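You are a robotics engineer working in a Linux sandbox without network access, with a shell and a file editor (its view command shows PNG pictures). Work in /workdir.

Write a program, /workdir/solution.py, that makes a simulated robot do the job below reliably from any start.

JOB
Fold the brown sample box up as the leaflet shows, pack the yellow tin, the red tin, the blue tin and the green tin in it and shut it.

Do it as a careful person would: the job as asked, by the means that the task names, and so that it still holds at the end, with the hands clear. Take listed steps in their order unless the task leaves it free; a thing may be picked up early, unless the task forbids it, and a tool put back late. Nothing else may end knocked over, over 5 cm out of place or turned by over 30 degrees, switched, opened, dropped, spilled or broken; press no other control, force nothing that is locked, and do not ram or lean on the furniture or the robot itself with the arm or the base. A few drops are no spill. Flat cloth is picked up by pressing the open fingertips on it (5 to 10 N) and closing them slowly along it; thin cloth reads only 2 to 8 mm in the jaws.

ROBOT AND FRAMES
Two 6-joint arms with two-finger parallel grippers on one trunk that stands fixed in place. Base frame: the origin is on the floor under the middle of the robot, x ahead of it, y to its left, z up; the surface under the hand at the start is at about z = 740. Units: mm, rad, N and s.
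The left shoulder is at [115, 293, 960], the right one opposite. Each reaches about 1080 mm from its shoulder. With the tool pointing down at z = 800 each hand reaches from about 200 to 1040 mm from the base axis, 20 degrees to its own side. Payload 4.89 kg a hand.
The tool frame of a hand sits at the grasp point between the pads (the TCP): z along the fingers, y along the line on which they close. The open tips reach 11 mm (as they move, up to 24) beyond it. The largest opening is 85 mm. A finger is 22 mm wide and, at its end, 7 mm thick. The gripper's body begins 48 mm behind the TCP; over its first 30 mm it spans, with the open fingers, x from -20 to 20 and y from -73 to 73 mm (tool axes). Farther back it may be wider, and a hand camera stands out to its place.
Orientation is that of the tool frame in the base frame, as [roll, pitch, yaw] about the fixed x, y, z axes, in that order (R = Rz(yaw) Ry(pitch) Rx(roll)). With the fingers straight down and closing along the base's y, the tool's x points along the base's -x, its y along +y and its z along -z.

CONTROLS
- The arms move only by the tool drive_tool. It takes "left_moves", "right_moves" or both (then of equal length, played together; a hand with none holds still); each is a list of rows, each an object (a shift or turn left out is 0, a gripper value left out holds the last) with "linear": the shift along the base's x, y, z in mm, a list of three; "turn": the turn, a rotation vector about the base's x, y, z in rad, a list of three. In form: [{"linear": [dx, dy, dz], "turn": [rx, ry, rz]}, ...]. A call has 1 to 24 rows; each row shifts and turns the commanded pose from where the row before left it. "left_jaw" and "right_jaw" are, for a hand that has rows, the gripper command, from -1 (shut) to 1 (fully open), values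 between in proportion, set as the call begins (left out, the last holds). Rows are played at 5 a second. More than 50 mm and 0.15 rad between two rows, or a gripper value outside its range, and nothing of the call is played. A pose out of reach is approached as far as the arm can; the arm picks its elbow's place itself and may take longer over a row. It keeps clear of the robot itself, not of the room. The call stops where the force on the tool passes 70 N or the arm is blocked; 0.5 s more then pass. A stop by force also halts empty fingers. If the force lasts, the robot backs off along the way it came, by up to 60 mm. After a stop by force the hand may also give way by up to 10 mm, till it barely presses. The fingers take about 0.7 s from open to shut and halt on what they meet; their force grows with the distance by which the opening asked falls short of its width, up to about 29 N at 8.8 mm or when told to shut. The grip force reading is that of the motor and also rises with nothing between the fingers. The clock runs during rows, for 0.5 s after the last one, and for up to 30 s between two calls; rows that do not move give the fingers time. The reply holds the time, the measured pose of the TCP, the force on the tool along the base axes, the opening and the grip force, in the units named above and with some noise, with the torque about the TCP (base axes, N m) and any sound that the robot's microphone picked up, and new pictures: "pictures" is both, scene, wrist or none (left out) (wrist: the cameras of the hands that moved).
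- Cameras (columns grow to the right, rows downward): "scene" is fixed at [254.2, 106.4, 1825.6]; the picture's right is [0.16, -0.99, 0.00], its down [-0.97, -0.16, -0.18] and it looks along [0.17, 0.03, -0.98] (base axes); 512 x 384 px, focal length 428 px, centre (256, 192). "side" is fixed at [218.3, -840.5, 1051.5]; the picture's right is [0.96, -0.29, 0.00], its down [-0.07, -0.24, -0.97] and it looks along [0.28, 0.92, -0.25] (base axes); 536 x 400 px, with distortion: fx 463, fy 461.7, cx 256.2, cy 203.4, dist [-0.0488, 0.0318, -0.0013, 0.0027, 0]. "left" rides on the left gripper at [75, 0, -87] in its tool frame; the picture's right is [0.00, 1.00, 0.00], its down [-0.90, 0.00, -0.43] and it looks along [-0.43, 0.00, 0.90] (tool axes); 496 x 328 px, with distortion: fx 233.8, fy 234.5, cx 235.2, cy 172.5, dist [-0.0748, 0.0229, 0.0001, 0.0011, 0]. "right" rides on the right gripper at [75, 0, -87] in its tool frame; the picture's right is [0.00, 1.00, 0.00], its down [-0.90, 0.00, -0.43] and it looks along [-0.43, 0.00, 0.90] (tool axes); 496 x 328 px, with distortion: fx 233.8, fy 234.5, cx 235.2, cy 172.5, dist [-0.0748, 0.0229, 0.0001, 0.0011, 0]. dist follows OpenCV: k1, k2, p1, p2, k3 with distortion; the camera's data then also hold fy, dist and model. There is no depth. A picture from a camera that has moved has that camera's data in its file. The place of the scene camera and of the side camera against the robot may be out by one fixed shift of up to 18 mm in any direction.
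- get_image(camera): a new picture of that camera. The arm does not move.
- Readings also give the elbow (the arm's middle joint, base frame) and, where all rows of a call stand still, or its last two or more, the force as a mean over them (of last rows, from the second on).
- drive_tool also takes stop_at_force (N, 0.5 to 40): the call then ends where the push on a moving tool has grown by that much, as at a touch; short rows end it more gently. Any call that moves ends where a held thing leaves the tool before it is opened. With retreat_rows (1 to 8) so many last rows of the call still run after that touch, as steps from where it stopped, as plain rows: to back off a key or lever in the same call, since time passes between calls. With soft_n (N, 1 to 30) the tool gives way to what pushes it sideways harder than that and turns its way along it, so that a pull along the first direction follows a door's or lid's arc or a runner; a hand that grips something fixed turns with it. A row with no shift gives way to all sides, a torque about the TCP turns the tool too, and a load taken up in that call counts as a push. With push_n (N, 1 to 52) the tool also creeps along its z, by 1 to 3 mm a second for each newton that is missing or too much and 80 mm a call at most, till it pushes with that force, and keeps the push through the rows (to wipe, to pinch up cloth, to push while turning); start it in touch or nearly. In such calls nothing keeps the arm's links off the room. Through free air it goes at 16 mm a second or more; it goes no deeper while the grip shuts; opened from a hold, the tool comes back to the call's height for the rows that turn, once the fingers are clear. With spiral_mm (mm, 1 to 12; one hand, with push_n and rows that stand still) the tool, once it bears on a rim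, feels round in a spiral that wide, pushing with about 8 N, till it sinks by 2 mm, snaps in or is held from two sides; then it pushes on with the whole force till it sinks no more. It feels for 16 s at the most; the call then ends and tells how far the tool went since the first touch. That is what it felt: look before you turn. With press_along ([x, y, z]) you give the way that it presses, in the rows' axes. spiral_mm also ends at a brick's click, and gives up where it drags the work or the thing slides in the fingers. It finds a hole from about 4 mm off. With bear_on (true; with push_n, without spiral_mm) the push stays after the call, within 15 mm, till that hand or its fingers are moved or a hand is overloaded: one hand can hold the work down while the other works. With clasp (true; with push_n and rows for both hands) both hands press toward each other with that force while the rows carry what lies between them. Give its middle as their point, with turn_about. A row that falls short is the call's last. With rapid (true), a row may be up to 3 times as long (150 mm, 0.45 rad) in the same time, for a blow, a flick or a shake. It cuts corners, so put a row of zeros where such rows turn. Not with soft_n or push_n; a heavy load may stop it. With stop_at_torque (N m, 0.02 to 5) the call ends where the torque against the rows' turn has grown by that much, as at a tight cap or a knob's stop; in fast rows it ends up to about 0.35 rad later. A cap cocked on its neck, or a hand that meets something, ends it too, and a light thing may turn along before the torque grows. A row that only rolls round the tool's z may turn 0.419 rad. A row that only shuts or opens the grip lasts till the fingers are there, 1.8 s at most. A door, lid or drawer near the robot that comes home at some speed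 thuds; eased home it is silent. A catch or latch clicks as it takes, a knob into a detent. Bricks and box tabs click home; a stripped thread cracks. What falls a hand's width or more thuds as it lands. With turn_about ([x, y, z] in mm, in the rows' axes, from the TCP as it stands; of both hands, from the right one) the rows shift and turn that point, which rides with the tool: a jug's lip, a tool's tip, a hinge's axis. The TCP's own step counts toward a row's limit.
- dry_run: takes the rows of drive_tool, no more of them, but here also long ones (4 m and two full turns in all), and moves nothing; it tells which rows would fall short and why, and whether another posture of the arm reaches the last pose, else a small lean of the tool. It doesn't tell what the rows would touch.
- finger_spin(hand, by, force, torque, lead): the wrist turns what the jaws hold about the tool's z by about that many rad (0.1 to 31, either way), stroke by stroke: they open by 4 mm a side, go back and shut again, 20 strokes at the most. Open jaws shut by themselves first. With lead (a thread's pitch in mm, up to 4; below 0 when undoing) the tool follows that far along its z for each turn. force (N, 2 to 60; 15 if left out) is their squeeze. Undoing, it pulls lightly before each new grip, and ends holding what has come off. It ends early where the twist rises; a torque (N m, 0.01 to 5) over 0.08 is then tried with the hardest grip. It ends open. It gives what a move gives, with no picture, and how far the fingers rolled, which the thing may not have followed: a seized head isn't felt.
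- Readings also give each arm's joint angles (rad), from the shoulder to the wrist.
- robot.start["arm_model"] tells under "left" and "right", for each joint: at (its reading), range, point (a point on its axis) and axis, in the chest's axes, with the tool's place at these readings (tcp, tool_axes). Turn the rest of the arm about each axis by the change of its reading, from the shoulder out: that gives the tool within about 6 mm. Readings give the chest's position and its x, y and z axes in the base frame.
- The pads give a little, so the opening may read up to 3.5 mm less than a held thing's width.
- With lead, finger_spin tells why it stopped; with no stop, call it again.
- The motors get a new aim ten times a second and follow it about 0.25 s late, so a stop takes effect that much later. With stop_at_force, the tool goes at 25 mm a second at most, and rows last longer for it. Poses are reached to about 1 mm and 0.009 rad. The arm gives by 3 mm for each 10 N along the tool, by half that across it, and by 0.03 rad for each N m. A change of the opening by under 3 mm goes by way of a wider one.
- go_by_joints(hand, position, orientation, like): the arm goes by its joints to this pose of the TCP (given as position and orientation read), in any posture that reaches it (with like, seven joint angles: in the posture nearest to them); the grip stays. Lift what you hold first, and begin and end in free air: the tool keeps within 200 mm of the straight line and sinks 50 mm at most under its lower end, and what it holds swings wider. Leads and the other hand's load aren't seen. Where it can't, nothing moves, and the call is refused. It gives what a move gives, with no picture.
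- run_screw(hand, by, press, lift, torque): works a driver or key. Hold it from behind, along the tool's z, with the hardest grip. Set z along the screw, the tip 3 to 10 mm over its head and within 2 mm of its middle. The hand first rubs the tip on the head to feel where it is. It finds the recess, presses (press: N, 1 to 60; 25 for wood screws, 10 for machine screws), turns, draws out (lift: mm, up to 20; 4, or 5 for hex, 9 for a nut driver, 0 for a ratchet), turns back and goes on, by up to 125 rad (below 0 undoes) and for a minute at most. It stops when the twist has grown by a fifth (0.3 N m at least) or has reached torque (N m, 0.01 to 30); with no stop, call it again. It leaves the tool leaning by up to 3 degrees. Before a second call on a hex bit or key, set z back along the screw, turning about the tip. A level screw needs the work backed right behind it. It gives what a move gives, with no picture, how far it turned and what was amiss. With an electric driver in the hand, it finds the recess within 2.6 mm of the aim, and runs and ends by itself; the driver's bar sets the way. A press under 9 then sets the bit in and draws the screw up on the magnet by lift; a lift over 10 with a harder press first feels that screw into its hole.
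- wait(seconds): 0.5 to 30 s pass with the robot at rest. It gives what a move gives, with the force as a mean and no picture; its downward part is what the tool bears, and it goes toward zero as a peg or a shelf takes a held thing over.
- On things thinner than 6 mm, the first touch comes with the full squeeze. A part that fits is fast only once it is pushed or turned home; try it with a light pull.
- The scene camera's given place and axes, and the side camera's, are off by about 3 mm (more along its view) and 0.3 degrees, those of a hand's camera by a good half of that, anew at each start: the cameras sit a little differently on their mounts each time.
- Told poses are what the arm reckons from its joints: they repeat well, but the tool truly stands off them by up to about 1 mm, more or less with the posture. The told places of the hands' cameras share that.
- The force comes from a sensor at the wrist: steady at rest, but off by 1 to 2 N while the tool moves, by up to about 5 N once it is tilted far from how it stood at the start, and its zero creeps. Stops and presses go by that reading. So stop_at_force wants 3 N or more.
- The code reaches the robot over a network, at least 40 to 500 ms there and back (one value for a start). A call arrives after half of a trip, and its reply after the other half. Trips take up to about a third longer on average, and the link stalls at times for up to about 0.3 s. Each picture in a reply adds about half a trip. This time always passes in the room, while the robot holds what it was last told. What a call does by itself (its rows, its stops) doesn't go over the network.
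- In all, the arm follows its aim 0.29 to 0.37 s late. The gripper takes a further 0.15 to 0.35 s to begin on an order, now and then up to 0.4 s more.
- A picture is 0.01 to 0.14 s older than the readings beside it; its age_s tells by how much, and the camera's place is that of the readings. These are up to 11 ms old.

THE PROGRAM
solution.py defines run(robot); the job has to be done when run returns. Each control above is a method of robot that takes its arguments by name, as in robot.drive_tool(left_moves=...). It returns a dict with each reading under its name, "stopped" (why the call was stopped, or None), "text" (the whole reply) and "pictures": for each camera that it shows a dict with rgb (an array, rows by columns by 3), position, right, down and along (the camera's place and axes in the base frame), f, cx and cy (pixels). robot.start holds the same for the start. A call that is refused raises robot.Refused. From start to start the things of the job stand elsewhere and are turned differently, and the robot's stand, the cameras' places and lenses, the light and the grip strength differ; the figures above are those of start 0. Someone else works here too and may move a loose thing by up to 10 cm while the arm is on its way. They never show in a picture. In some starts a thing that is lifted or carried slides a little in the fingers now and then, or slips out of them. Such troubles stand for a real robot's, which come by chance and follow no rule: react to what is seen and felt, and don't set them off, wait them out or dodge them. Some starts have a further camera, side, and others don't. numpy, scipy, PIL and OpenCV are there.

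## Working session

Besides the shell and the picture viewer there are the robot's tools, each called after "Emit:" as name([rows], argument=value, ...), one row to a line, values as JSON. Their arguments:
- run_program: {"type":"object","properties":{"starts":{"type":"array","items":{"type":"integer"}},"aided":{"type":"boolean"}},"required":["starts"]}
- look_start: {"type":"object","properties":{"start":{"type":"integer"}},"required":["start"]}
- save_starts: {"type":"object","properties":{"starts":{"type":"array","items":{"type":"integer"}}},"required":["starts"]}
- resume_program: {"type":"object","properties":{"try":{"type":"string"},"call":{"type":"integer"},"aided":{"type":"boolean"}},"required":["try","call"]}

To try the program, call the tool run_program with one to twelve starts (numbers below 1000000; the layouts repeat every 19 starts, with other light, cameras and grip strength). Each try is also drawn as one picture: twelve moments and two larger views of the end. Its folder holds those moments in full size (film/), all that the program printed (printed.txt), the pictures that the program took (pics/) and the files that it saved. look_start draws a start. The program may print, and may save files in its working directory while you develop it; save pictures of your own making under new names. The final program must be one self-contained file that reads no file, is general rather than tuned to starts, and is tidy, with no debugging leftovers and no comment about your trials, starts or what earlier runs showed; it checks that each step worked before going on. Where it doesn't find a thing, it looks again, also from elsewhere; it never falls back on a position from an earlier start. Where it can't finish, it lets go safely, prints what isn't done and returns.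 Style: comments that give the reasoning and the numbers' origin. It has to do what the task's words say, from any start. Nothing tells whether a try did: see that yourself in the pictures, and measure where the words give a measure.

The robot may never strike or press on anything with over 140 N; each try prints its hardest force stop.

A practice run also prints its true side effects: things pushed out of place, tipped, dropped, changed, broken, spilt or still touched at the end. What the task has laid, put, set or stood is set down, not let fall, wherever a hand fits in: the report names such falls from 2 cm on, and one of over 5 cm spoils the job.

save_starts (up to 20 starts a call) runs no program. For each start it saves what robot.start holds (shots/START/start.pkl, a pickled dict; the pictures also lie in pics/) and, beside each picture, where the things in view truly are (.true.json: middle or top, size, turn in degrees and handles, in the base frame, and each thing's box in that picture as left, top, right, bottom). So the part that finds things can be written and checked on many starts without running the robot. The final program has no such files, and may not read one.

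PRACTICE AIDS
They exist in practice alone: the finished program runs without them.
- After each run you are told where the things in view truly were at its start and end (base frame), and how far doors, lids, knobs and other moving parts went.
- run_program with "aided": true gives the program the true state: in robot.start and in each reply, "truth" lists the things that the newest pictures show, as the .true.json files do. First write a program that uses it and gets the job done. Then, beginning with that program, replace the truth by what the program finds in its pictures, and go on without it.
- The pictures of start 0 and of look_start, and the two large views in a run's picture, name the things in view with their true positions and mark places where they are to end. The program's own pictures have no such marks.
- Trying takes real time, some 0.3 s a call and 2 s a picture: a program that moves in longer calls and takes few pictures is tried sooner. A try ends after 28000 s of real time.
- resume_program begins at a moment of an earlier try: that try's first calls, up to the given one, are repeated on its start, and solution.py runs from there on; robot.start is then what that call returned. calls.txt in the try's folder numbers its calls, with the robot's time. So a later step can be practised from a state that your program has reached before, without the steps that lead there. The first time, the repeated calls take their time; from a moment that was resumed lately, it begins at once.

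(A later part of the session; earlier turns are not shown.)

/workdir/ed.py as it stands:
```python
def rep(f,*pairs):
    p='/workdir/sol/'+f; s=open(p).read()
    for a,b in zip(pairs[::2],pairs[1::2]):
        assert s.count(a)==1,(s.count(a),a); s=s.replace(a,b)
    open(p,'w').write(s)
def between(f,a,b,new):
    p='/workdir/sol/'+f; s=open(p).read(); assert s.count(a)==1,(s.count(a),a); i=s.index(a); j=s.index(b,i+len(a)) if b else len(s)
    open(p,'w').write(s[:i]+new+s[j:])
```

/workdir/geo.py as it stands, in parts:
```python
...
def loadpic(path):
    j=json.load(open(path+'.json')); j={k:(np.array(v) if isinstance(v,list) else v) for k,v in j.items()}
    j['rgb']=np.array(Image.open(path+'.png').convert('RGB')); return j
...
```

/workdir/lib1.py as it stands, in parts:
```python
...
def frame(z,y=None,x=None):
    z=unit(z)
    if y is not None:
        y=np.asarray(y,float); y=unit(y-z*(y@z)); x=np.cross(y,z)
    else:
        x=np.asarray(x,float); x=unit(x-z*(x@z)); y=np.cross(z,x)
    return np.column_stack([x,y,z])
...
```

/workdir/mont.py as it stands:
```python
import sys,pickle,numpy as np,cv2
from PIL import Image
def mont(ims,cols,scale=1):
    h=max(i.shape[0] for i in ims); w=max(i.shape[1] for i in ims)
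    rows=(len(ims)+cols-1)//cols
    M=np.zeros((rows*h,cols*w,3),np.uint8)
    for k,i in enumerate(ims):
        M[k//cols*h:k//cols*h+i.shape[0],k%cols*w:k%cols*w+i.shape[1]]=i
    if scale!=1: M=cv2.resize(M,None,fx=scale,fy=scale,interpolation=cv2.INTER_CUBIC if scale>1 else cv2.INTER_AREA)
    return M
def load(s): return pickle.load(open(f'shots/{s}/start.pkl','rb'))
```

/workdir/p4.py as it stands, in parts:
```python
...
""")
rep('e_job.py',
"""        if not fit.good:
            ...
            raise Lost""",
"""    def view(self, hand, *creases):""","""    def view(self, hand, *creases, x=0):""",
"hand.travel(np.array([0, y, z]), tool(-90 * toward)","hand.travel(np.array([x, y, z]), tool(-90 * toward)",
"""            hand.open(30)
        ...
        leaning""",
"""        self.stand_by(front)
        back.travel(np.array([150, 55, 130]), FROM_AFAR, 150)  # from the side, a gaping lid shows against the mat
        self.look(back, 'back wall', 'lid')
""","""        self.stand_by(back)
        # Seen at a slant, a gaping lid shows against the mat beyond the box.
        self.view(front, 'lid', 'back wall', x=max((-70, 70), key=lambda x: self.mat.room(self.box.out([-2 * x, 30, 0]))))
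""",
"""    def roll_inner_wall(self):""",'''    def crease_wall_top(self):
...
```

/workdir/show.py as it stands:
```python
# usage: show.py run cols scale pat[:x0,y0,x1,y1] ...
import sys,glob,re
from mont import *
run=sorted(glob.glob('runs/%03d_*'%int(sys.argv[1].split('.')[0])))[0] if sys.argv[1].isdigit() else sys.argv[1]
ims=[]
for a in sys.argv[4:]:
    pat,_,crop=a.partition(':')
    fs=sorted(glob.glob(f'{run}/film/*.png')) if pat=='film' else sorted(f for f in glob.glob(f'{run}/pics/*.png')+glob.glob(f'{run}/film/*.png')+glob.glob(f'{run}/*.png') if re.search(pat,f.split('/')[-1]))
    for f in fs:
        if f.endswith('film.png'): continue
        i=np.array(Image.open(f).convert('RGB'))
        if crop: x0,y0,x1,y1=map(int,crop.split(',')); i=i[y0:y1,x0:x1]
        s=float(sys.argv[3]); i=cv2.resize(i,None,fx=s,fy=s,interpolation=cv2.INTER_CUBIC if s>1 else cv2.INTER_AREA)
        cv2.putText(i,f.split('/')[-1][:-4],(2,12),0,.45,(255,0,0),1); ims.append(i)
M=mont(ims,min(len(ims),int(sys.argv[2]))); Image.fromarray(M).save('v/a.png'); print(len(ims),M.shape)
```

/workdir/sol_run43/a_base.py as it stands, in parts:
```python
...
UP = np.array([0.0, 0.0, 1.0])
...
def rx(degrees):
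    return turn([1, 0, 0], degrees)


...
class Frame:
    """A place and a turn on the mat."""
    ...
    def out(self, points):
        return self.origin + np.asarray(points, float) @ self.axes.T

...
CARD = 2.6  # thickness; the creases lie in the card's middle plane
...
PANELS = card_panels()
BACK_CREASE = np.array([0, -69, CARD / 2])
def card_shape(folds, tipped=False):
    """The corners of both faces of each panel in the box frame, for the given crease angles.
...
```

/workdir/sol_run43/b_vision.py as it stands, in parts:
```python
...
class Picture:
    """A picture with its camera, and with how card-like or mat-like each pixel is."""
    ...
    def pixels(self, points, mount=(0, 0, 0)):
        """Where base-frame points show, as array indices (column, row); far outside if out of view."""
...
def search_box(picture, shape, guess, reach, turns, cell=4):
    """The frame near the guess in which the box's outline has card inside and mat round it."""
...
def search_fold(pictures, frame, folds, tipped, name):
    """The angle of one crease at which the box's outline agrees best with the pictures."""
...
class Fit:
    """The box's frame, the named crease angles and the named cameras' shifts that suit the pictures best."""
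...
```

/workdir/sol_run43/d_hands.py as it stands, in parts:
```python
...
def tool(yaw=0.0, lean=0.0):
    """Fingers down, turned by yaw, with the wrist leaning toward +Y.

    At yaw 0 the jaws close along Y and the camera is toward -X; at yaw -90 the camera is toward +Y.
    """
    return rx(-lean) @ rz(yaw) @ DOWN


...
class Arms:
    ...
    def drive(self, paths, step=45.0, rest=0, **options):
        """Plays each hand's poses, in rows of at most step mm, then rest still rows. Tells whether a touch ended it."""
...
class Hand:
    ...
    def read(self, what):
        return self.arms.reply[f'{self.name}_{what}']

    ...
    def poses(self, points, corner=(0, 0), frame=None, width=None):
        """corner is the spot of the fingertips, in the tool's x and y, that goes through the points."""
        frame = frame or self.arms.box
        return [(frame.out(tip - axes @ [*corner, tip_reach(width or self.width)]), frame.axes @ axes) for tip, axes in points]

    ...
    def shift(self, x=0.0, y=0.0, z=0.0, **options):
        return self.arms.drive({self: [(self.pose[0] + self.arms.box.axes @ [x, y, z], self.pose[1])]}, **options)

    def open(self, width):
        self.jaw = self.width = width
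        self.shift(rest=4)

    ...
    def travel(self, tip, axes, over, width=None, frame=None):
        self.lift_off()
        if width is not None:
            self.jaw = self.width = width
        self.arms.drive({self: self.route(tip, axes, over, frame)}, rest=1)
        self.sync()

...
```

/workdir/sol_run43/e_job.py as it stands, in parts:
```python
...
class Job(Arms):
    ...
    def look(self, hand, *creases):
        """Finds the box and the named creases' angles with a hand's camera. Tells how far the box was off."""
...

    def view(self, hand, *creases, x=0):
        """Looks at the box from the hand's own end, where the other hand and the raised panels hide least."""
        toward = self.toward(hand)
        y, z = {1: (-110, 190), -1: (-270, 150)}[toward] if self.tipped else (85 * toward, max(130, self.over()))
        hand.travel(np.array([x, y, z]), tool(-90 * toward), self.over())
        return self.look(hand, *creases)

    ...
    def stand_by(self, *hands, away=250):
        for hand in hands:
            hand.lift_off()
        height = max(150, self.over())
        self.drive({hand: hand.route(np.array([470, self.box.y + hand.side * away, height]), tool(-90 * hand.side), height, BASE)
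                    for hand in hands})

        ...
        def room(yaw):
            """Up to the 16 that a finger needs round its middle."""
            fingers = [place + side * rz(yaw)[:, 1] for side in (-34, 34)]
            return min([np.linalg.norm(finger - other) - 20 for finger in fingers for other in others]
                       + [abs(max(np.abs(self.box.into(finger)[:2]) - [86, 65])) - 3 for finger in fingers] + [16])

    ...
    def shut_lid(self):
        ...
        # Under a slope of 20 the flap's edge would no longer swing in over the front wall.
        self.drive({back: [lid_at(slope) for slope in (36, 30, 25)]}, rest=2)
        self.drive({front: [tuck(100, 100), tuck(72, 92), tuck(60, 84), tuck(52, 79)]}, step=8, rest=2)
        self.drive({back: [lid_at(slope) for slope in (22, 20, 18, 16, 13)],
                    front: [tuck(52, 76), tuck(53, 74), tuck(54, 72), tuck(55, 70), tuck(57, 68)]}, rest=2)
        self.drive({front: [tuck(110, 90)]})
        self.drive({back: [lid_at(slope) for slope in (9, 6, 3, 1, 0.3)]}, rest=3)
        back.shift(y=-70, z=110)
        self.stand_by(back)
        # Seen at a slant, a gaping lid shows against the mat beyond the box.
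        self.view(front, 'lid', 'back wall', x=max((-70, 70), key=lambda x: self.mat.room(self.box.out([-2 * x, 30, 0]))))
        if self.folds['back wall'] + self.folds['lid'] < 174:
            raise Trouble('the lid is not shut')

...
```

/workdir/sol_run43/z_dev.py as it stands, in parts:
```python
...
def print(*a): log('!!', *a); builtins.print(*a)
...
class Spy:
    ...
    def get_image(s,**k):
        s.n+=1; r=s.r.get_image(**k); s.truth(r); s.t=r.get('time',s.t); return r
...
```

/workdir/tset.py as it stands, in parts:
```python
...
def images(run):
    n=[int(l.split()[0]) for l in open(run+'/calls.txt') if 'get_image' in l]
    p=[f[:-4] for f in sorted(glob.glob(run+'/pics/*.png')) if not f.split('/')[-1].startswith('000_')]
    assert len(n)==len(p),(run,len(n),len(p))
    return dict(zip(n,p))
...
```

View /workdir/v/b.png

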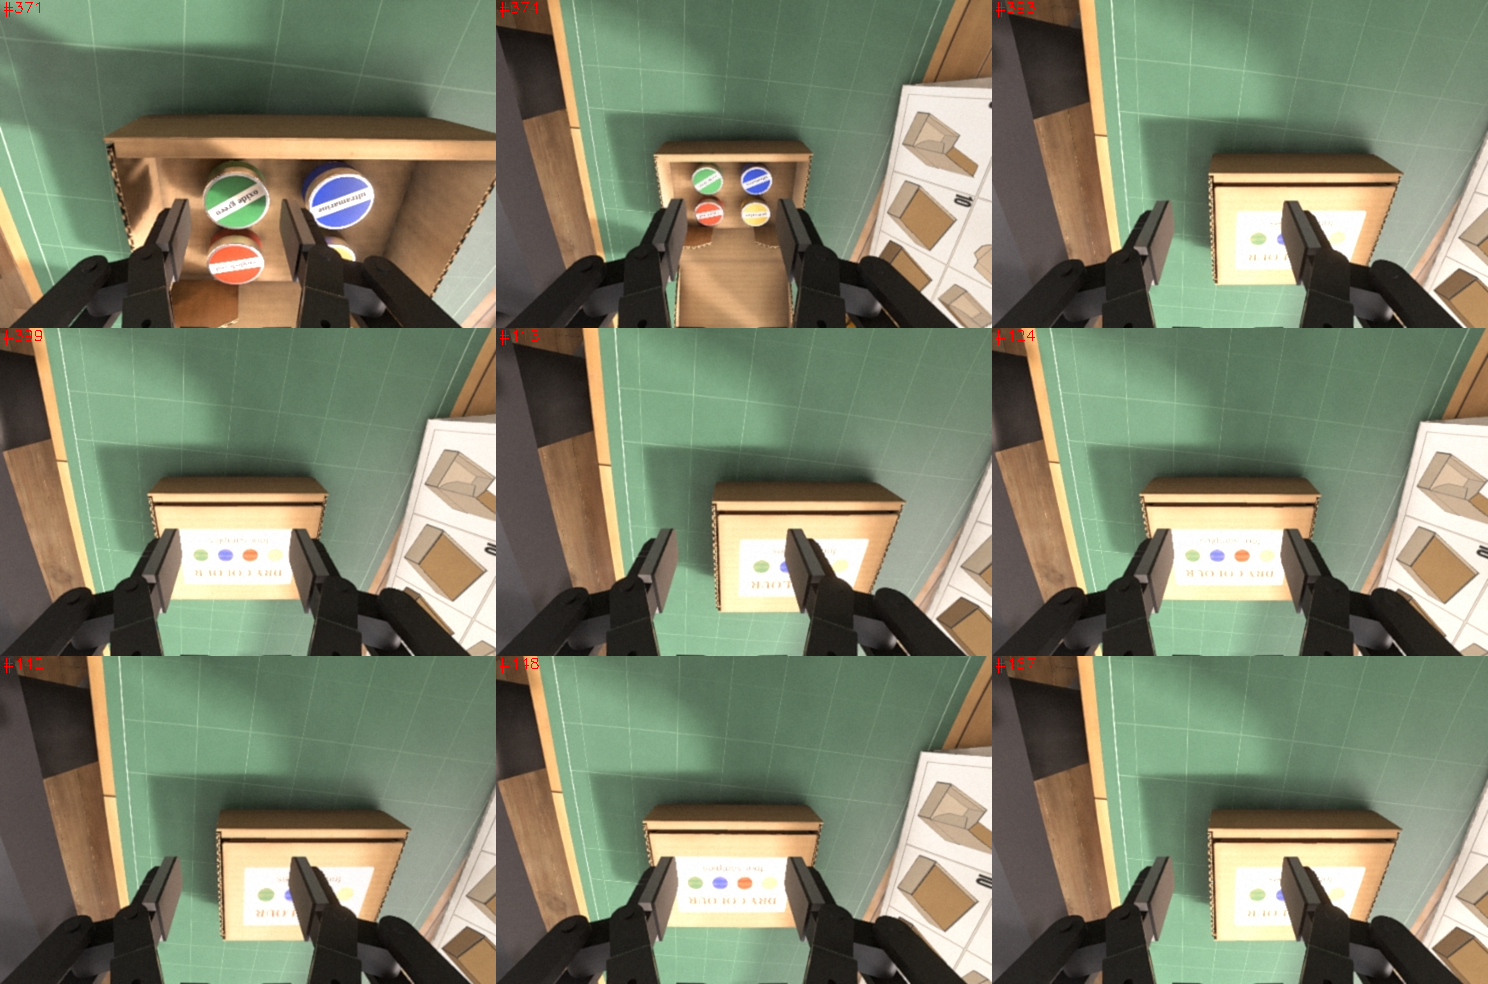

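```bash
cd /workdir; cat > tlid.py <<'E'
import sys
from tset import *
from geo import loadpic
from mont import mont,Image
exec(''.join(open('sol/'+f).read() for f in ('a_base.py','b_vision.py')))
F={**dict.fromkeys(PANELS,0.0),'front wall':90,'wall top':88,'inner wall':92,'back wall':90,'lid':90,'flap':88}
for s in (1,-1): F.update({('side',s):90,('front ear',s):90,('back ear',s):86,('wing',s):97})
ims=[]
for run in sorted(glob.glob('runs/043_*')):
    I=images(run); ks=sorted(I)
    for k in ([393,418,442] if '200' in run else ks[-1:]):
        p=Picture(loadpic(I[k]),'left'); guess=Frame(p.place[0],p.place[1]-160,6)
        fr=search_box(p,card_shape(F),guess,120,np.arange(-9,10,3)); fr=Fit([p],fr,F).frame
        folds=dict(F)
        for c in ('lid','back wall'): folds[c]=search_fold([p],fr,folds,False,c)
        f=Fit([p],fr,folds,False,('lid','back wall'))
        print(run[-3:],k,'search',folds['lid'],folds['back wall'],'fit %.1f %.1f'%(f.folds['lid'],f.folds['back wall']),f.hits,round(f.share,2))
        if '200' in run or len(ims)<4:
            i=np.array(p.data['rgb']).copy(); i[p.card]=(i[p.card]*.6+[100,0,0]).astype(np.uint8); i[p.mat]=(i[p.mat]*.6+[0,0,100]).astype(np.uint8)
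            i=cv2.resize(i,None,fx=2,fy=2)
            for c in card_shape(f.folds): cv2.polylines(i,[cv2.convexHull((p.pixels(f.frame.out(c))*2+.5).astype(np.int32))],True,(255,255,0),1)
            ims.append(i[250:,250:900])
Image.fromarray(mont(ims,2)).save('v/a.png')
E
python tlid.py
```

```text
200 393 search 55.0 90.0 fit 64.4 83.4 133 0.99
200 418 search 50.0 90.0 fit 60.9 83.7 155 0.98
200 442 search 50.0 90.0 fit 50.0 83.4 70 0.59
201 387 search 90.0 90.0 fit 95.1 90.0 169 0.89
202 383 search 75.0 90.0 fit 89.5 86.6 216 1.0
203 390 search 90.0 90.0 fit 96.6 87.5 186 1.0
204 384 search 90.0 85.0 fit 92.2 82.5 183 0.87
205 385 search 90.0 90.0 fit 98.7 86.6 186 1.0
206 392 search 90.0 90.0 fit 97.1 88.0 184 1.0
207 391 search 90.0 85.0 fit 89.9 84.8 191 0.94
208 390 search 75.0 90.0 fit 89.6 86.9 216 1.0
209 383 search 90.0 90.0 fit 96.9 88.3 182 1.0
210 392 search 90.0 85.0 fit 92.8 81.2 175 0.85
211 387 search 90.0 90.0 fit 93.9 91.7 166 0.9
```

```bash
cd /workdir; sed -n 372,394p runs/043_start200/calls.txt | tr '\n' ';'; cat > extra.py <<'E'
def steps(self):
    sp=self.robot; sp.get_image(camera='scene'); sp.get_image(camera='left'); sp.get_image(camera='right'); b=sp.T['brown sample box']; self.box=Frame(*b['centre'][:2],b['yaw']+180)
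    self.folds.update({'front wall':90,'wall top':88,'inner wall':92,'back wall':90,'lid':90,'flap':88}); self.packed={'x'}
    for s in (1,-1): self.folds.update({('side',s):90,('front ear',s):90,('back ear',s):86,('wing',s):97})
    F=dict(self.folds)
    def go():
        self.right.shift(y=-70,z=110); self.stand_by(*self.hands)
        for tip,lean in (((0,-85,130),0),((0,-85,130),-20),((0,-60,130),-20),((0,-100,110),-30)):
            self.folds=dict(F); self.right.travel(np.array(tip),tool(90,lean),150); self.look(self.right,'lid','back wall')
    yield 'look',go
Job.steps=steps
E
./mk dev 99 0; cp extra.py extra_back.py; rm extra.py
```

```text
372 861.0 s drive_tool;373 863.7 s drive_tool;374 863.9 s get_image;375 867.4 s drive_tool;376 869.7 s drive_tool;377 872.6 s drive_tool;378 877.7 s drive_tool;379 879.0 s drive_tool;380 884.1 s drive_tool;381 887.1 s drive_tool;382 888.5 s drive_tool;383 890.2 s drive_tool;384 891.5 s drive_tool;385 893.5 s drive_tool;386 897.0 s drive_tool;387 899.3 s drive_tool;388 900.6 s drive_tool;389 903.2 s drive_tool;390 904.7 s drive_tool;391 908.2 s drive_tool;392 910.9 s drive_tool;393 911.1 s get_image;394 913.1 s drive_tool;1405 solution.py
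```

```bash
cd /workdir; cat > extra.py <<'E'
def steps(self):
    sp=self.robot; sp.get_image(camera='scene'); sp.get_image(camera='left'); sp.get_image(camera='right'); self.box=Frame(452,-99,6)
    self.folds.update({'front wall':90,'wall top':88,'inner wall':92,'back wall':90,'lid':90,'flap':88}); self.packed={'x'}
    for s in (1,-1): self.folds.update({('side',s):90,('front ear',s):90,('back ear',s):86,('wing',s):97})
    F=dict(self.folds); back=self.right
    def upper(place, pitch=35): return back.poses([(place, tool(0, pitch - 90))], (0, 42.5))[0]
    def lid_at(slope):
        tip = rx(slope) @ [0, 80, CARD / 2]
        return upper(BACK_CREASE + 48 * UP + tip, max(35, np.degrees(np.arcsin((tip[1] + 1.8) / 85))))
    def go():
        for last in (None,6,3,0.3):
            if last:
                p=lid_at(15); q=(p[0]+self.box.axes@[0,-70,110],p[1]); back.travel(np.array([0,-110,150]),tool(0,-55),150); self.drive({back:[q,p]})
                self.drive({back:[lid_at(s) for s in (12,9,6,3,1,.3) if s>=last]},rest=3)
            back.shift(y=-70,z=110)
            if not last: self.stand_by(self.left)
            for tip,lean in (((0,-85,130),0),((0,-70,130),-20),((0,-100,110),-30)):
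                self.folds=dict(F); back.travel(np.array(tip),tool(90,lean),150); self.look(back,'lid','back wall')
            sp.get_image(camera='scene'); log('T',sp.T['lid']['now'],sp.T['lid']['at'],sp.T['back wall']['now'])
    yield 'look',go
Job.steps=steps
E
./mk dev 99 0; cp extra.py extra_back.py; rm extra.py
```

```text
1415 solution.py
```

Emit:
resume_program(try="043_start200", call=387, aided=true)

```text
start 200: the program ran to its end; ended at 977 s after 45 calls; force stops 0; side effects: none; picture: runs/044_start200/film.png
truly, at the start (base frame, mm): brown sample box middle [425.0, -120.0, 741.0], turned -148.0 degrees; yellow tin middle [304.0, 288.0, 754.0], turned -116.0 degrees; brown sample box inside top [426.0, -122.0, 743.0], turned -148.0 degrees; red tin middle [374.0, 297.0, 754.0], turned -102.0 degrees; blue tin middle [442.0, 275.0, 754.0], turned -88.0 degrees; green tin middle [512.0, 284.0, 754.0], turned -73.0 degrees; sample box leaflet middle [775.0, -135.0, 873.0], turned -79.0 degrees; brown sample box left side middle [519.0, -62.0, 741.0], turned to 0.0 degrees (shut 90.0, open 0.0); brown sample box left back ear middle [568.0, -141.0, 741.0], turned to 0.0 degrees (shut 90.0, open 0.0); brown sample box back wall middle [474.0, -200.0, 741.0], turned to -0.0 degrees (shut 90.0, open 0.0); checked towel middle [726.0, 243.0, 760.0], its own corners [[769.0, 124.0, 741.0], [818.0, 179.0, 741.0], [619.0, 341.0, 743.0], [737.0, 235.0, 785.0]], 22% lying open; brown sample box left front ear middle [469.0, 19.0, 741.0], turned to -0.0 degrees (shut 90.0, open 0.0); brown sample box left lid wing middle [607.0, -225.0, 741.0], turned to 0.0 degrees (shut 90.0, open 0.0); sample tray middle [408.0, 286.0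, 744.0], turned -95.0 degrees; brown sample box front wall middle [376.0, -41.0, 741.0], turned to -0.0 degrees (shut 90.0, open 0.0); brown sample box lid middle [520.0, -274.0, 741.0], turned to 0.0 degrees (shut 90.0, open 0.0)
truly, at the end (base frame, mm): brown sample box middle [452.0, -104.0, 741.0], turned -174.0 degrees; yellow tin middle [486.0, -131.0, 753.0], turned -170.0 degrees; brown sample box inside top [452.0, -106.0, 743.0], turned -174.0 degrees; red tin middle [422.0, -137.0, 753.0], turned -161.0 degrees; blue tin middle [479.0, -78.0, 753.0], turned -150.0 degrees; green tin middle [416.0, -85.0, 753.0], turned -140.0 degrees; brown sample box back wall middle [460.0, -174.0, 766.0], turned to 87.4 degrees (shut 90.0, open 0.0); brown sample box left back ear middle [519.0, -163.0, 765.0], turned to 89.4 degrees (shut 90.0, open 0.0); brown sample box right back ear middle [400.0, -176.0, 766.0], turned to 89.4 degrees (shut 90.0, open 0.0); brown sample box lid middle [453.0, -111.0, 790.0], turned to 92.3 degrees (shut 90.0, open 0.0); brown sample box left lid wing middle [532.0, -99.0, 772.0], turned to 97.7 degrees (shut 90.0, open 0.0); brown sample box right lid wing middle [373.0, -117.0, 772.0], turned to 97.1 degrees (shut 90.0, open 0.0); brown sample box left side middle [538.0, -94.0, 766.0], turned to 90.5 degrees (shut 90.0, open 0.0); brown sample box right side middle [366.0, -114.0, 766.0], turned to 89.2 degrees (shut 90.0, open 0.0); brown sample box wall top middle [445.0, -38.0, 790.0], turned to 89.2 degrees (shut 90.0, open 0.0); brown sample box lid flap middle [446.0, -47.0, 771.0], turned to 87.3 degrees (shut 90.0, open 0.0)
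truly, parts that move: brown sample box left side turns from 90 (shut) to 0 (open) degrees: 0 at the start, 0 to 139.9 on the way, 90.5 at the end; brown sample box left back ear turns from 90 (shut) to 0 (open) degrees: 0 at the start, -11.1 to 158.5 on the way, 89.4 at the end; brown sample box back wall turns from 90 (shut) to 0 (open) degrees: -0 at the start, -1.1 to 90.7 on the way, 87.4 at the end; brown sample box left front ear turns from 90 (shut) to 0 (open) degrees: -0 at the start, -11.2 to 160.5 on the way, 89.6 at the end; brown sample box left lid wing turns from 90 (shut) to 0 (open) degrees: 0 at the start, 0 to 172 on the way, 97.7 at the end; brown sample box front wall turns from 90 (shut) to 0 (open) degrees: -0 at the start, -0.1 to 90.6 on the way, 89.4 at the end; brown sample box lid turns from 90 (shut) to 0 (open) degrees: 0 at the start, -0.5 to 92.3 on the way, 92.3 at the end; brown sample box right lid wing turns from 90 (shut) to 0 (open) degrees: 0 at the start, 0 to 172 on the way, 97.1 at the end
done
```

```bash
cd /workdir; grep -v "^#" runs/044_start200/log.txt | cut -c1-200; python show.py runs/044_start200 4 0.7 '[1-9].*_right'
```

```text
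== 0 look (call 3, t 0)
  L #7 right (453.1 -107.1 6.3) gap 8.9 n231 0.98   Lid=79~0 BW=85~0 | T err [-0.   1.1] -0 tilt 0; S+ 90 S- 89 WT 89 be+ 89 be- 89 BW 86 Lid 80 w+ 98 w- 98 Fl 93
  L #9 right (453.2 -106.9 6.2) gap 0.4 n251 0.97   Lid=81~0 BW=83~0 | T err [-0.1  0.9] -0 tilt 0; S+ 90 S- 89 WT 89 be+ 89 be- 89 BW 86 Lid 80 w+ 98 w- 98 Fl 93
  L #11 right (452.5 -106.7 6.3) gap 1.0 n163 0.98   Lid=80~0 BW=83~0 | T err [0.5 0.6] -0 tilt 0; S+ 90 S- 89 WT 89 be+ 89 be- 89 BW 86 Lid 80 w+ 98 w- 98 Fl 93
T 79.5 12 86.0
  L #18 right (452.5 -105.8 6.4) gap 1.1 n221 0.99   Lid=86~0 BW=86~0 | T err [-0.4  0.8] -0 tilt 0; S+ 90 S- 89 WT 89 be+ 89 be- 89 BW 87 Lid 87 w+ 98 w- 97 Fl 91
  L #20 right (452.5 -106.0 6.3) gap 0.5 n253 0.99   Lid=86~0 BW=86~0 | T err [-0.4  1. ] -0 tilt 0; S+ 90 S- 89 WT 89 be+ 89 be- 89 BW 87 Lid 87 w+ 98 w- 97 Fl 91
  L #22 right (452.4 -105.7 6.4) gap 0.5 n244 0.99   Lid=87~0 BW=85~0 | T err [-0.3  0.8] -0 tilt 0; S+ 90 S- 89 WT 89 be+ 89 be- 89 BW 87 Lid 87 w+ 98 w- 97 Fl 91
T 86.7 23 86.8
  L #29 right (452.5 -105.3 6.5) gap 0.7 n264 0.99   Lid=88~0 BW=86~0 | T err [-0.4  1.3] -0 tilt 0; S+ 90 S- 89 WT 89 be+ 89 be- 89 BW 87 Lid 90 w+ 98 w- 97 Fl 89
  L #31 right (452.3 -105.3 6.3) gap 0.6 n291 0.99   Lid=89~0 BW=86~0 | T err [-0.2  1.4] -0 tilt 0; S+ 90 S- 89 WT 89 be+ 89 be- 89 BW 87 Lid 90 w+ 98 w- 97 Fl 89
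  L #33 right (452.4 -105.1 6.4) gap 0.6 n244 0.98   Lid=91~0 BW=85~0 | T err [-0.3  1.1] -0 tilt 0; S+ 90 S- 89 WT 89 be+ 89 be- 89 BW 87 Lid 90 w+ 98 w- 97 Fl 89
T 89.8 34 87.1
  L #40 right (452.3 -104.7 6.5) gap 0.5 n302 0.99   Lid=88~0 BW=86~0 | T err [-0.2  0.8] -1 tilt 0; S+ 90 S- 89 WT 89 be+ 89 be- 89 BW 87 Lid 92 w+ 98 w- 97 Fl 87
  L #42 right (452.5 -104.9 6.5) gap 0.2 n327 0.99   Lid=89~0 BW=86~0 | T err [-0.4  0.9] -0 tilt 0; S+ 90 S- 89 WT 89 be+ 89 be- 89 BW 87 Lid 92 w+ 98 w- 97 Fl 87
  L #44 right (452.2 -104.8 6.5) gap 0.2 n287 0.99   Lid=91~0 BW=85~0 | T err [-0.1  0.8] -0 tilt 0; S+ 90 S- 89 WT 89 be+ 89 be- 89 BW 87 Lid 92 w+ 98 w- 97 Fl 87
T 92.3 45 87.4
!! done
13 (920, 1388, 3)
```

View /workdir/v/a.png

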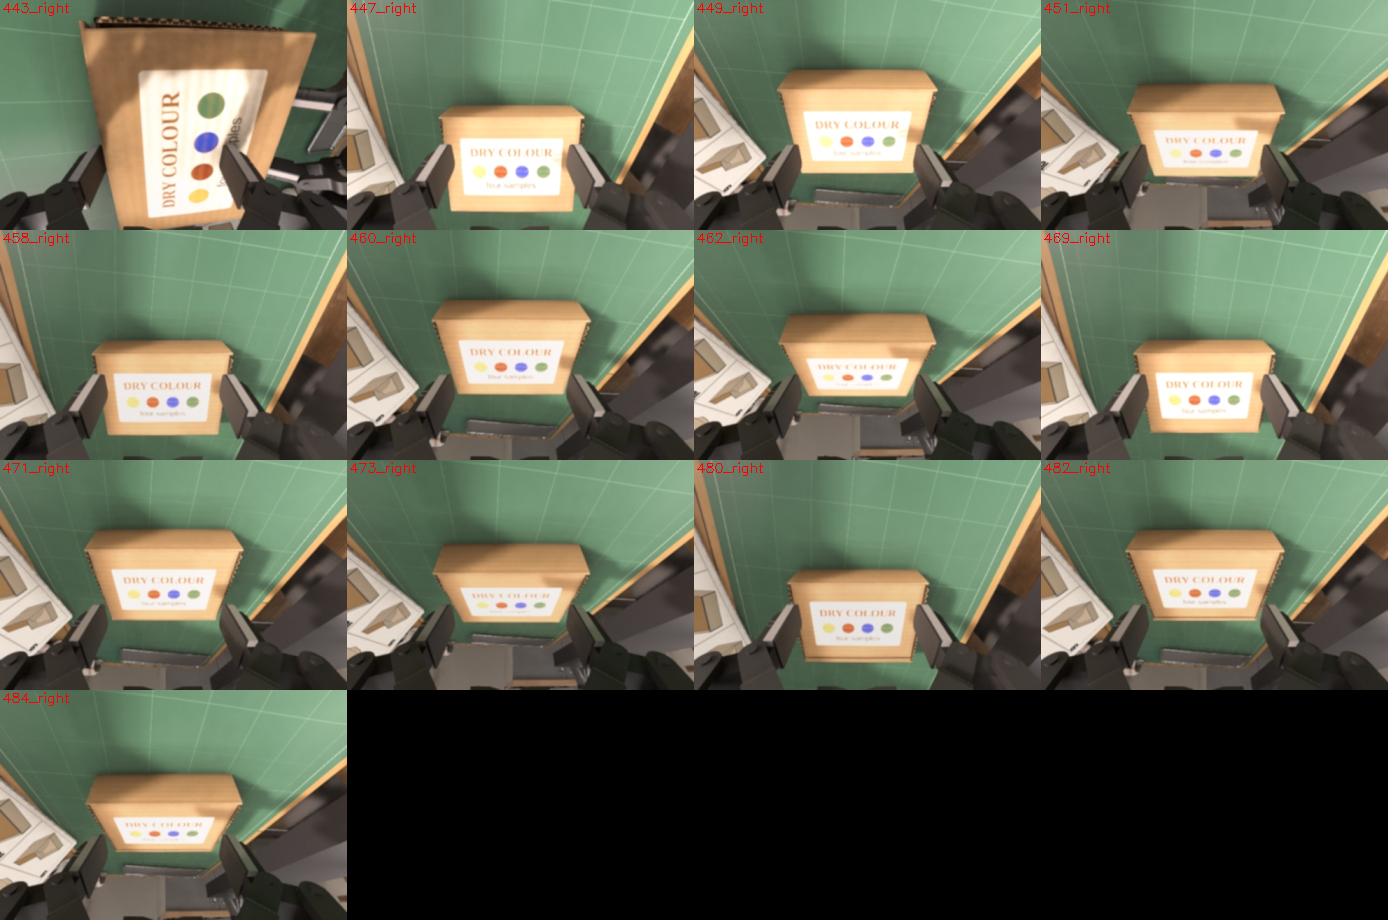

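```bash
cd /workdir; python - <<'E'
from ed import *
rep('e_job.py','''        self.stand_by(back)
        # Seen at a slant, a gaping lid shows against the mat beyond the box.
        self.view(front, 'lid', 'back wall', x=max((-70, 70), key=lambda x: self.mat.room(self.box.out([-2 * x, 30, 0]))))
        if self.folds['back wall'] + self.folds['lid'] < 174:
''','''        self.stand_by(front)
        # Seen from behind, a gaping lid shows against the mat beyond the box. Only its last 5 degrees are
        # hidden by the front wall's outline, so a shut lid reads between 175 and 180.
        back.travel(np.array([0, -70, 130]), tool(90, -20), 150)
        self.look(back, 'lid', 'back wall')
        if self.folds['back wall'] + self.folds['lid'] < 170:
''',
"def view(self, hand, *creases, x=0):","def view(self, hand, *creases):","hand.travel(np.array([x, y, z]), tool(-90 * toward)","hand.travel(np.array([0, y, z]), tool(-90 * toward)")
E
grep -H "  L #" runs/0[34]*/log.txt | awk '{for(i=1;i<=NF;i++) if($i=="gap" && $(i+1)>14) print}' | grep -v "scene" | cut -c6-150 | head -40
```

```text
031_start0/log.txt:  L #18 left (467.2 -102.1 -7.2) gap 15.1 n157 0.99   | T 
031_start0/log.txt:  L #18 right (467.0 -100.2 -7.3) gap 15.5 n154 0.93   | T 
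031_start1/log.txt:  L #160 left (499.6 -226.8 -2.0) gap 63.2 n110 0.76   | T err [  5.5 -30. ] 0 tilt 0; S+ 84 S- 83 fe+ 91 fe- 92 WT 30 IW 68
031_start15/log.txt:  L #154 left (422.4 -52.9 -11.5) gap 59.6 n100 0.71   | T err [ -4.6 -29.6] -0 tilt 0; S+ 83 S- 84 fe+ 91 fe- 91 WT 34 IW 64
031_start7/log.txt:  L #18 left (416.5 -209.1 -27.7) gap 17.7 n111 0.66 BAD  | T 
031_start7/log.txt:  L #18 left (418.1 -205.5 -27.5) gap 18.3 n107 0.69 BAD  | T 
031_start7/log.txt:  L #18 right (421.5 -207.8 -28.1) gap 22.4 n83 0.52 BAD  | T 
031_start7/log.txt:  L #18 right (417.8 -207.1 -27.7) gap 18.0 n99 0.58 BAD  | T 
031_start7/log.txt:  L #39 left (416.6 -209.2 -27.7) gap 17.9 n112 0.67 BAD  | T 
031_start7/log.txt:  L #39 left (418.1 -205.6 -27.5) gap 18.4 n109 0.69 BAD  | T 
031_start7/log.txt:  L #39 right (421.8 -207.6 -28.1) gap 22.7 n80 0.51 BAD  | T 
031_start7/log.txt:  L #39 right (416.5 -209.8 -27.7) gap 17.8 n88 0.53 BAD  | T 
031_start7/log.txt:  L #60 left (416.4 -208.9 -27.7) gap 17.6 n111 0.66 BAD  | T 
031_start7/log.txt:  L #60 left (418.2 -205.4 -27.5) gap 18.4 n107 0.70   | T 
031_start7/log.txt:  L #60 right (421.7 -207.7 -28.1) gap 22.6 n82 0.51 BAD  | T 
031_start7/log.txt:  L #60 right (416.4 -209.9 -27.7) gap 17.8 n87 0.52 BAD  | T 
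032_start1/log.txt:  L #154 left (384.6 -186.3 14.7) gap 150.0 n111 0.73 BAD  FW=65~1 IW=29~12 | T err [ 66.1 -15. ] -96 tilt 25; S+ 88 S- 88 fe+
032_start1/log.txt:  L #157 left (462.6 -166.4 9.3) gap 102.5 n42 0.20 BAD  FW=58~9 IW=0~16 | T err [ 18.9 -19.3] -91 tilt 43; S+ 88 S- 88 fe+ 89
032_start21/log.txt:  L #18 left (349.4 -146.1 145.7) gap 17.6 n151 0.96   | T 
032_start21/log.txt:  L #18 right (355.0 -144.0 145.8) gap 15.4 n94 0.62 BAD  | T 
032_start26/log.txt:  L #18 left (418.7 -214.6 -27.7) gap 19.1 n84 0.76   | T 
032_start26/log.txt:  L #18 right (417.7 -210.4 -27.9) gap 15.5 n106 0.86   | T 
032_start29/log.txt:  L #18 left (423.0 -119.0 31.8) gap 14.4 n171 0.95   | T 
032_start29/log.txt:  L #289 left (455.8 -140.1 6.9) gap 19.2 n86 0.85 BAD  BW=-13~0 | T err [ 5.4 67. ] 0 tilt 40; S+ 84 S- 84 fe+ 88 fe- 88 FW 
032_start29/log.txt:  L #292 left (448.4 -74.5 6.9) gap 47.6 n238 0.84  tipped BW=40~0 | T err [4.8 1. ] 0 tilt 40; fe+ 88 fe- 88 FW 53 WT 44 IW 
032_start29/log.txt:  L #308 left (456.6 -66.0 5.0) gap 14.5 n108 0.89   BW=37~0 | T err [-3.5  1.4] 1 tilt 0; S+ 84 S- 84 IW 70 be+ 88 be- 89 BW
032_start29/log.txt:  L #323 left (445.8 -44.1 6.8) gap 28.9 n100 0.86   | T err [  4.7 -21.6] -1 tilt 0; S+ 84 S- 84 fe+ 87 fe- 87 FW 49 WT 42 I
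032_start33/log.txt:  L #18 right (389.0 -168.3 -20.9) gap 14.8 n158 0.98   | T 
032_start33/log.txt:  L #157 left (301.7 -89.7 9.0) gap 147.0 n120 0.74 BAD  FW=64~2 IW=30~17 | T err [ 62.7 -11.8] -95 tilt 25; S+ 88 S- 88 fe+ 
032_start33/log.txt:  L #161 left (362.4 -61.7 8.9) gap 130.6 n114 0.39 BAD  FW=87~0 IW=7~20 | T 
032_start33/log.txt:  L #172 left (446.9 77.9 -85.6) gap 22.7 n156 0.93 BAD  FW=38~1 IW=38~2 | T err [-7.3 11.2] -2 tilt 7; S+ 84 S- 82 fe+ 88 fe
032_start33/log.txt:  L #186 left (445.5 78.0 -85.6) gap 24.6 n154 0.93 BAD  FW=37~1 IW=40~3 | T err [-7.  12.6] -2 tilt 7; S+ 84 S- 82 fe+ 88 fe
032_start38/log.txt:  L #18 left (465.5 -97.0 -7.1) gap 15.9 n146 0.93   | T 
032_start38/log.txt:  L #148 left (385.2 4.0 -5.4) gap 138.4 n143 0.78 BAD  FW=64~1 IW=22~13 | T err [54.3 -8.6] -92 tilt 23; S+ 88 S- 88 fe+ 89 
032_start38/log.txt:  L #151 left (439.3 -9.0 -8.8) gap 99.8 n75 0.27 BAD  FW=53~7 IW=-2~12 | T err [13.8  0.8] -88 tilt 33; S+ 88 S- 88 fe+ 89 f
032_start38/log.txt:  L #162 left (338.9 25.0 -24.4) gap 224.9 n19 0.25 BAD  FW=12~20 IW=62~20 | T err [ 27.5 165.3] -18 tilt 6; S+ 83 fe+ 88 FW 
032_start38/log.txt:  L #165 left (324.2 4.2 -34.6) gap 249.1 n30 0.21 BAD  FW=-25~16 IW=8~18 | T err [ -2.1 193.1] -7 tilt 6; S+ 83 fe+ 88 FW 52
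035_start12/log.txt:  L #18 left (350.8 -165.4 -3.8) gap 14.5 n93 0.79   | T 
035_start15/log.txt:  L #385 left (405.5 -45.2 6.3) gap 14.5 n178 1.00   Lid=19~18 BW=63~9 | T err [ 1.4 -0.9] -0 tilt 0; S- 89 fe+ 90 fe- 90 FW 
035_start21/log.txt:  L #18 left (349.5 -146.3 145.7) gap 17.5 n151 0.96   | T 
```

```bash
cd /workdir; awk 'length>130{print FILENAME":"FNR": "$0}' sol/[a-e]*.py
```

```text
sol/b_vision.py:18:         greenish = (self.redness < -0.03 * (red + green + 20)) & (blue - green < -0.4 * self.redness) & (blue < 235)  # not the arms' blue caps
sol/b_vision.py:176:             at = picture.pixels(corners[first] * (1 - share) + corners[second] * share, self.mounts.get(picture.name, np.zeros(3)))
sol/c_things.py:3: TIN_HUES = {'yellow': (50, 18), 'red': (4, 16), 'blue': (228, 25), 'green': (135, 45)}  # hue and its spread; glare turns yellow to lemon
sol/c_things.py:19:     lids = [cv2.GaussianBlur(1.0 * (np.hypot(x, y) < 17.7) * (np.abs(x * cos(a) + y * sin(a)) > 5.5), (0, 0), 1) for a in range(0, 180, 15)]
sol/c_things.py:52:         self.distance = self.CELL * (cv2.distanceTransform(free, cv2.DIST_L2, 5) - cv2.distanceTransform(1 - free, cv2.DIST_L2, 5))
sol/d_hands.py:163:         count = 1 + int(max(np.linalg.norm(high[1][:3] - high[0][:3]) / 44, np.linalg.norm((high[1] - high[0])[3:] * [1, 1, 1, np.pi / 180]) / 0.14))
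sol/d_hands.py:165:         return self.poses([(s[:3] - BASE.origin, Rotation.from_rotvec(s[3:6]).as_matrix() @ tool(s[6])) for s in stations], frame=BASE)
sol/d_hands.py:242:             hand.move([(tip - radius * sin(start) * UP, axes) for tip, axes in (self.round_crease(radius, a) for a in angles)], rest=2)
sol/d_hands.py:250:         hand.move([self.point(clear * cos(a), clear * sin(a)) for a in np.linspace(reached, 10, 4)] + [self.point(clear, 3)], step=15)
sol/e_job.py:97:         self.drive({hand: hand.route(np.array([470, y, 300]), tool(), 300, BASE) for hand, y in zip(self.hands, (280, -520))}, rest=1)
sol/e_job.py:227:                 self.drive({hand: [hand.poses([(grip + lift * UP, tool(grip_yaw))], frame=frame)[0] for frame in frames]}, step=20)
sol/e_job.py:324:             return (np.array([0, 69 + 48.4 * cos(wall) + out * cos(wall + bend), CARD / 2 + 48.4 * sin(wall) + out * sin(wall + bend)]),
sol/e_job.py:382:         """While the left hand keeps the tabs over their slots, with a grip that lets them slide, the right presses on the wall's top."""
sol/e_job.py:494:         """Where a tin is. Each place of the left hand gives its own camera a new view, and frees another part of the scene camera's."""
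```

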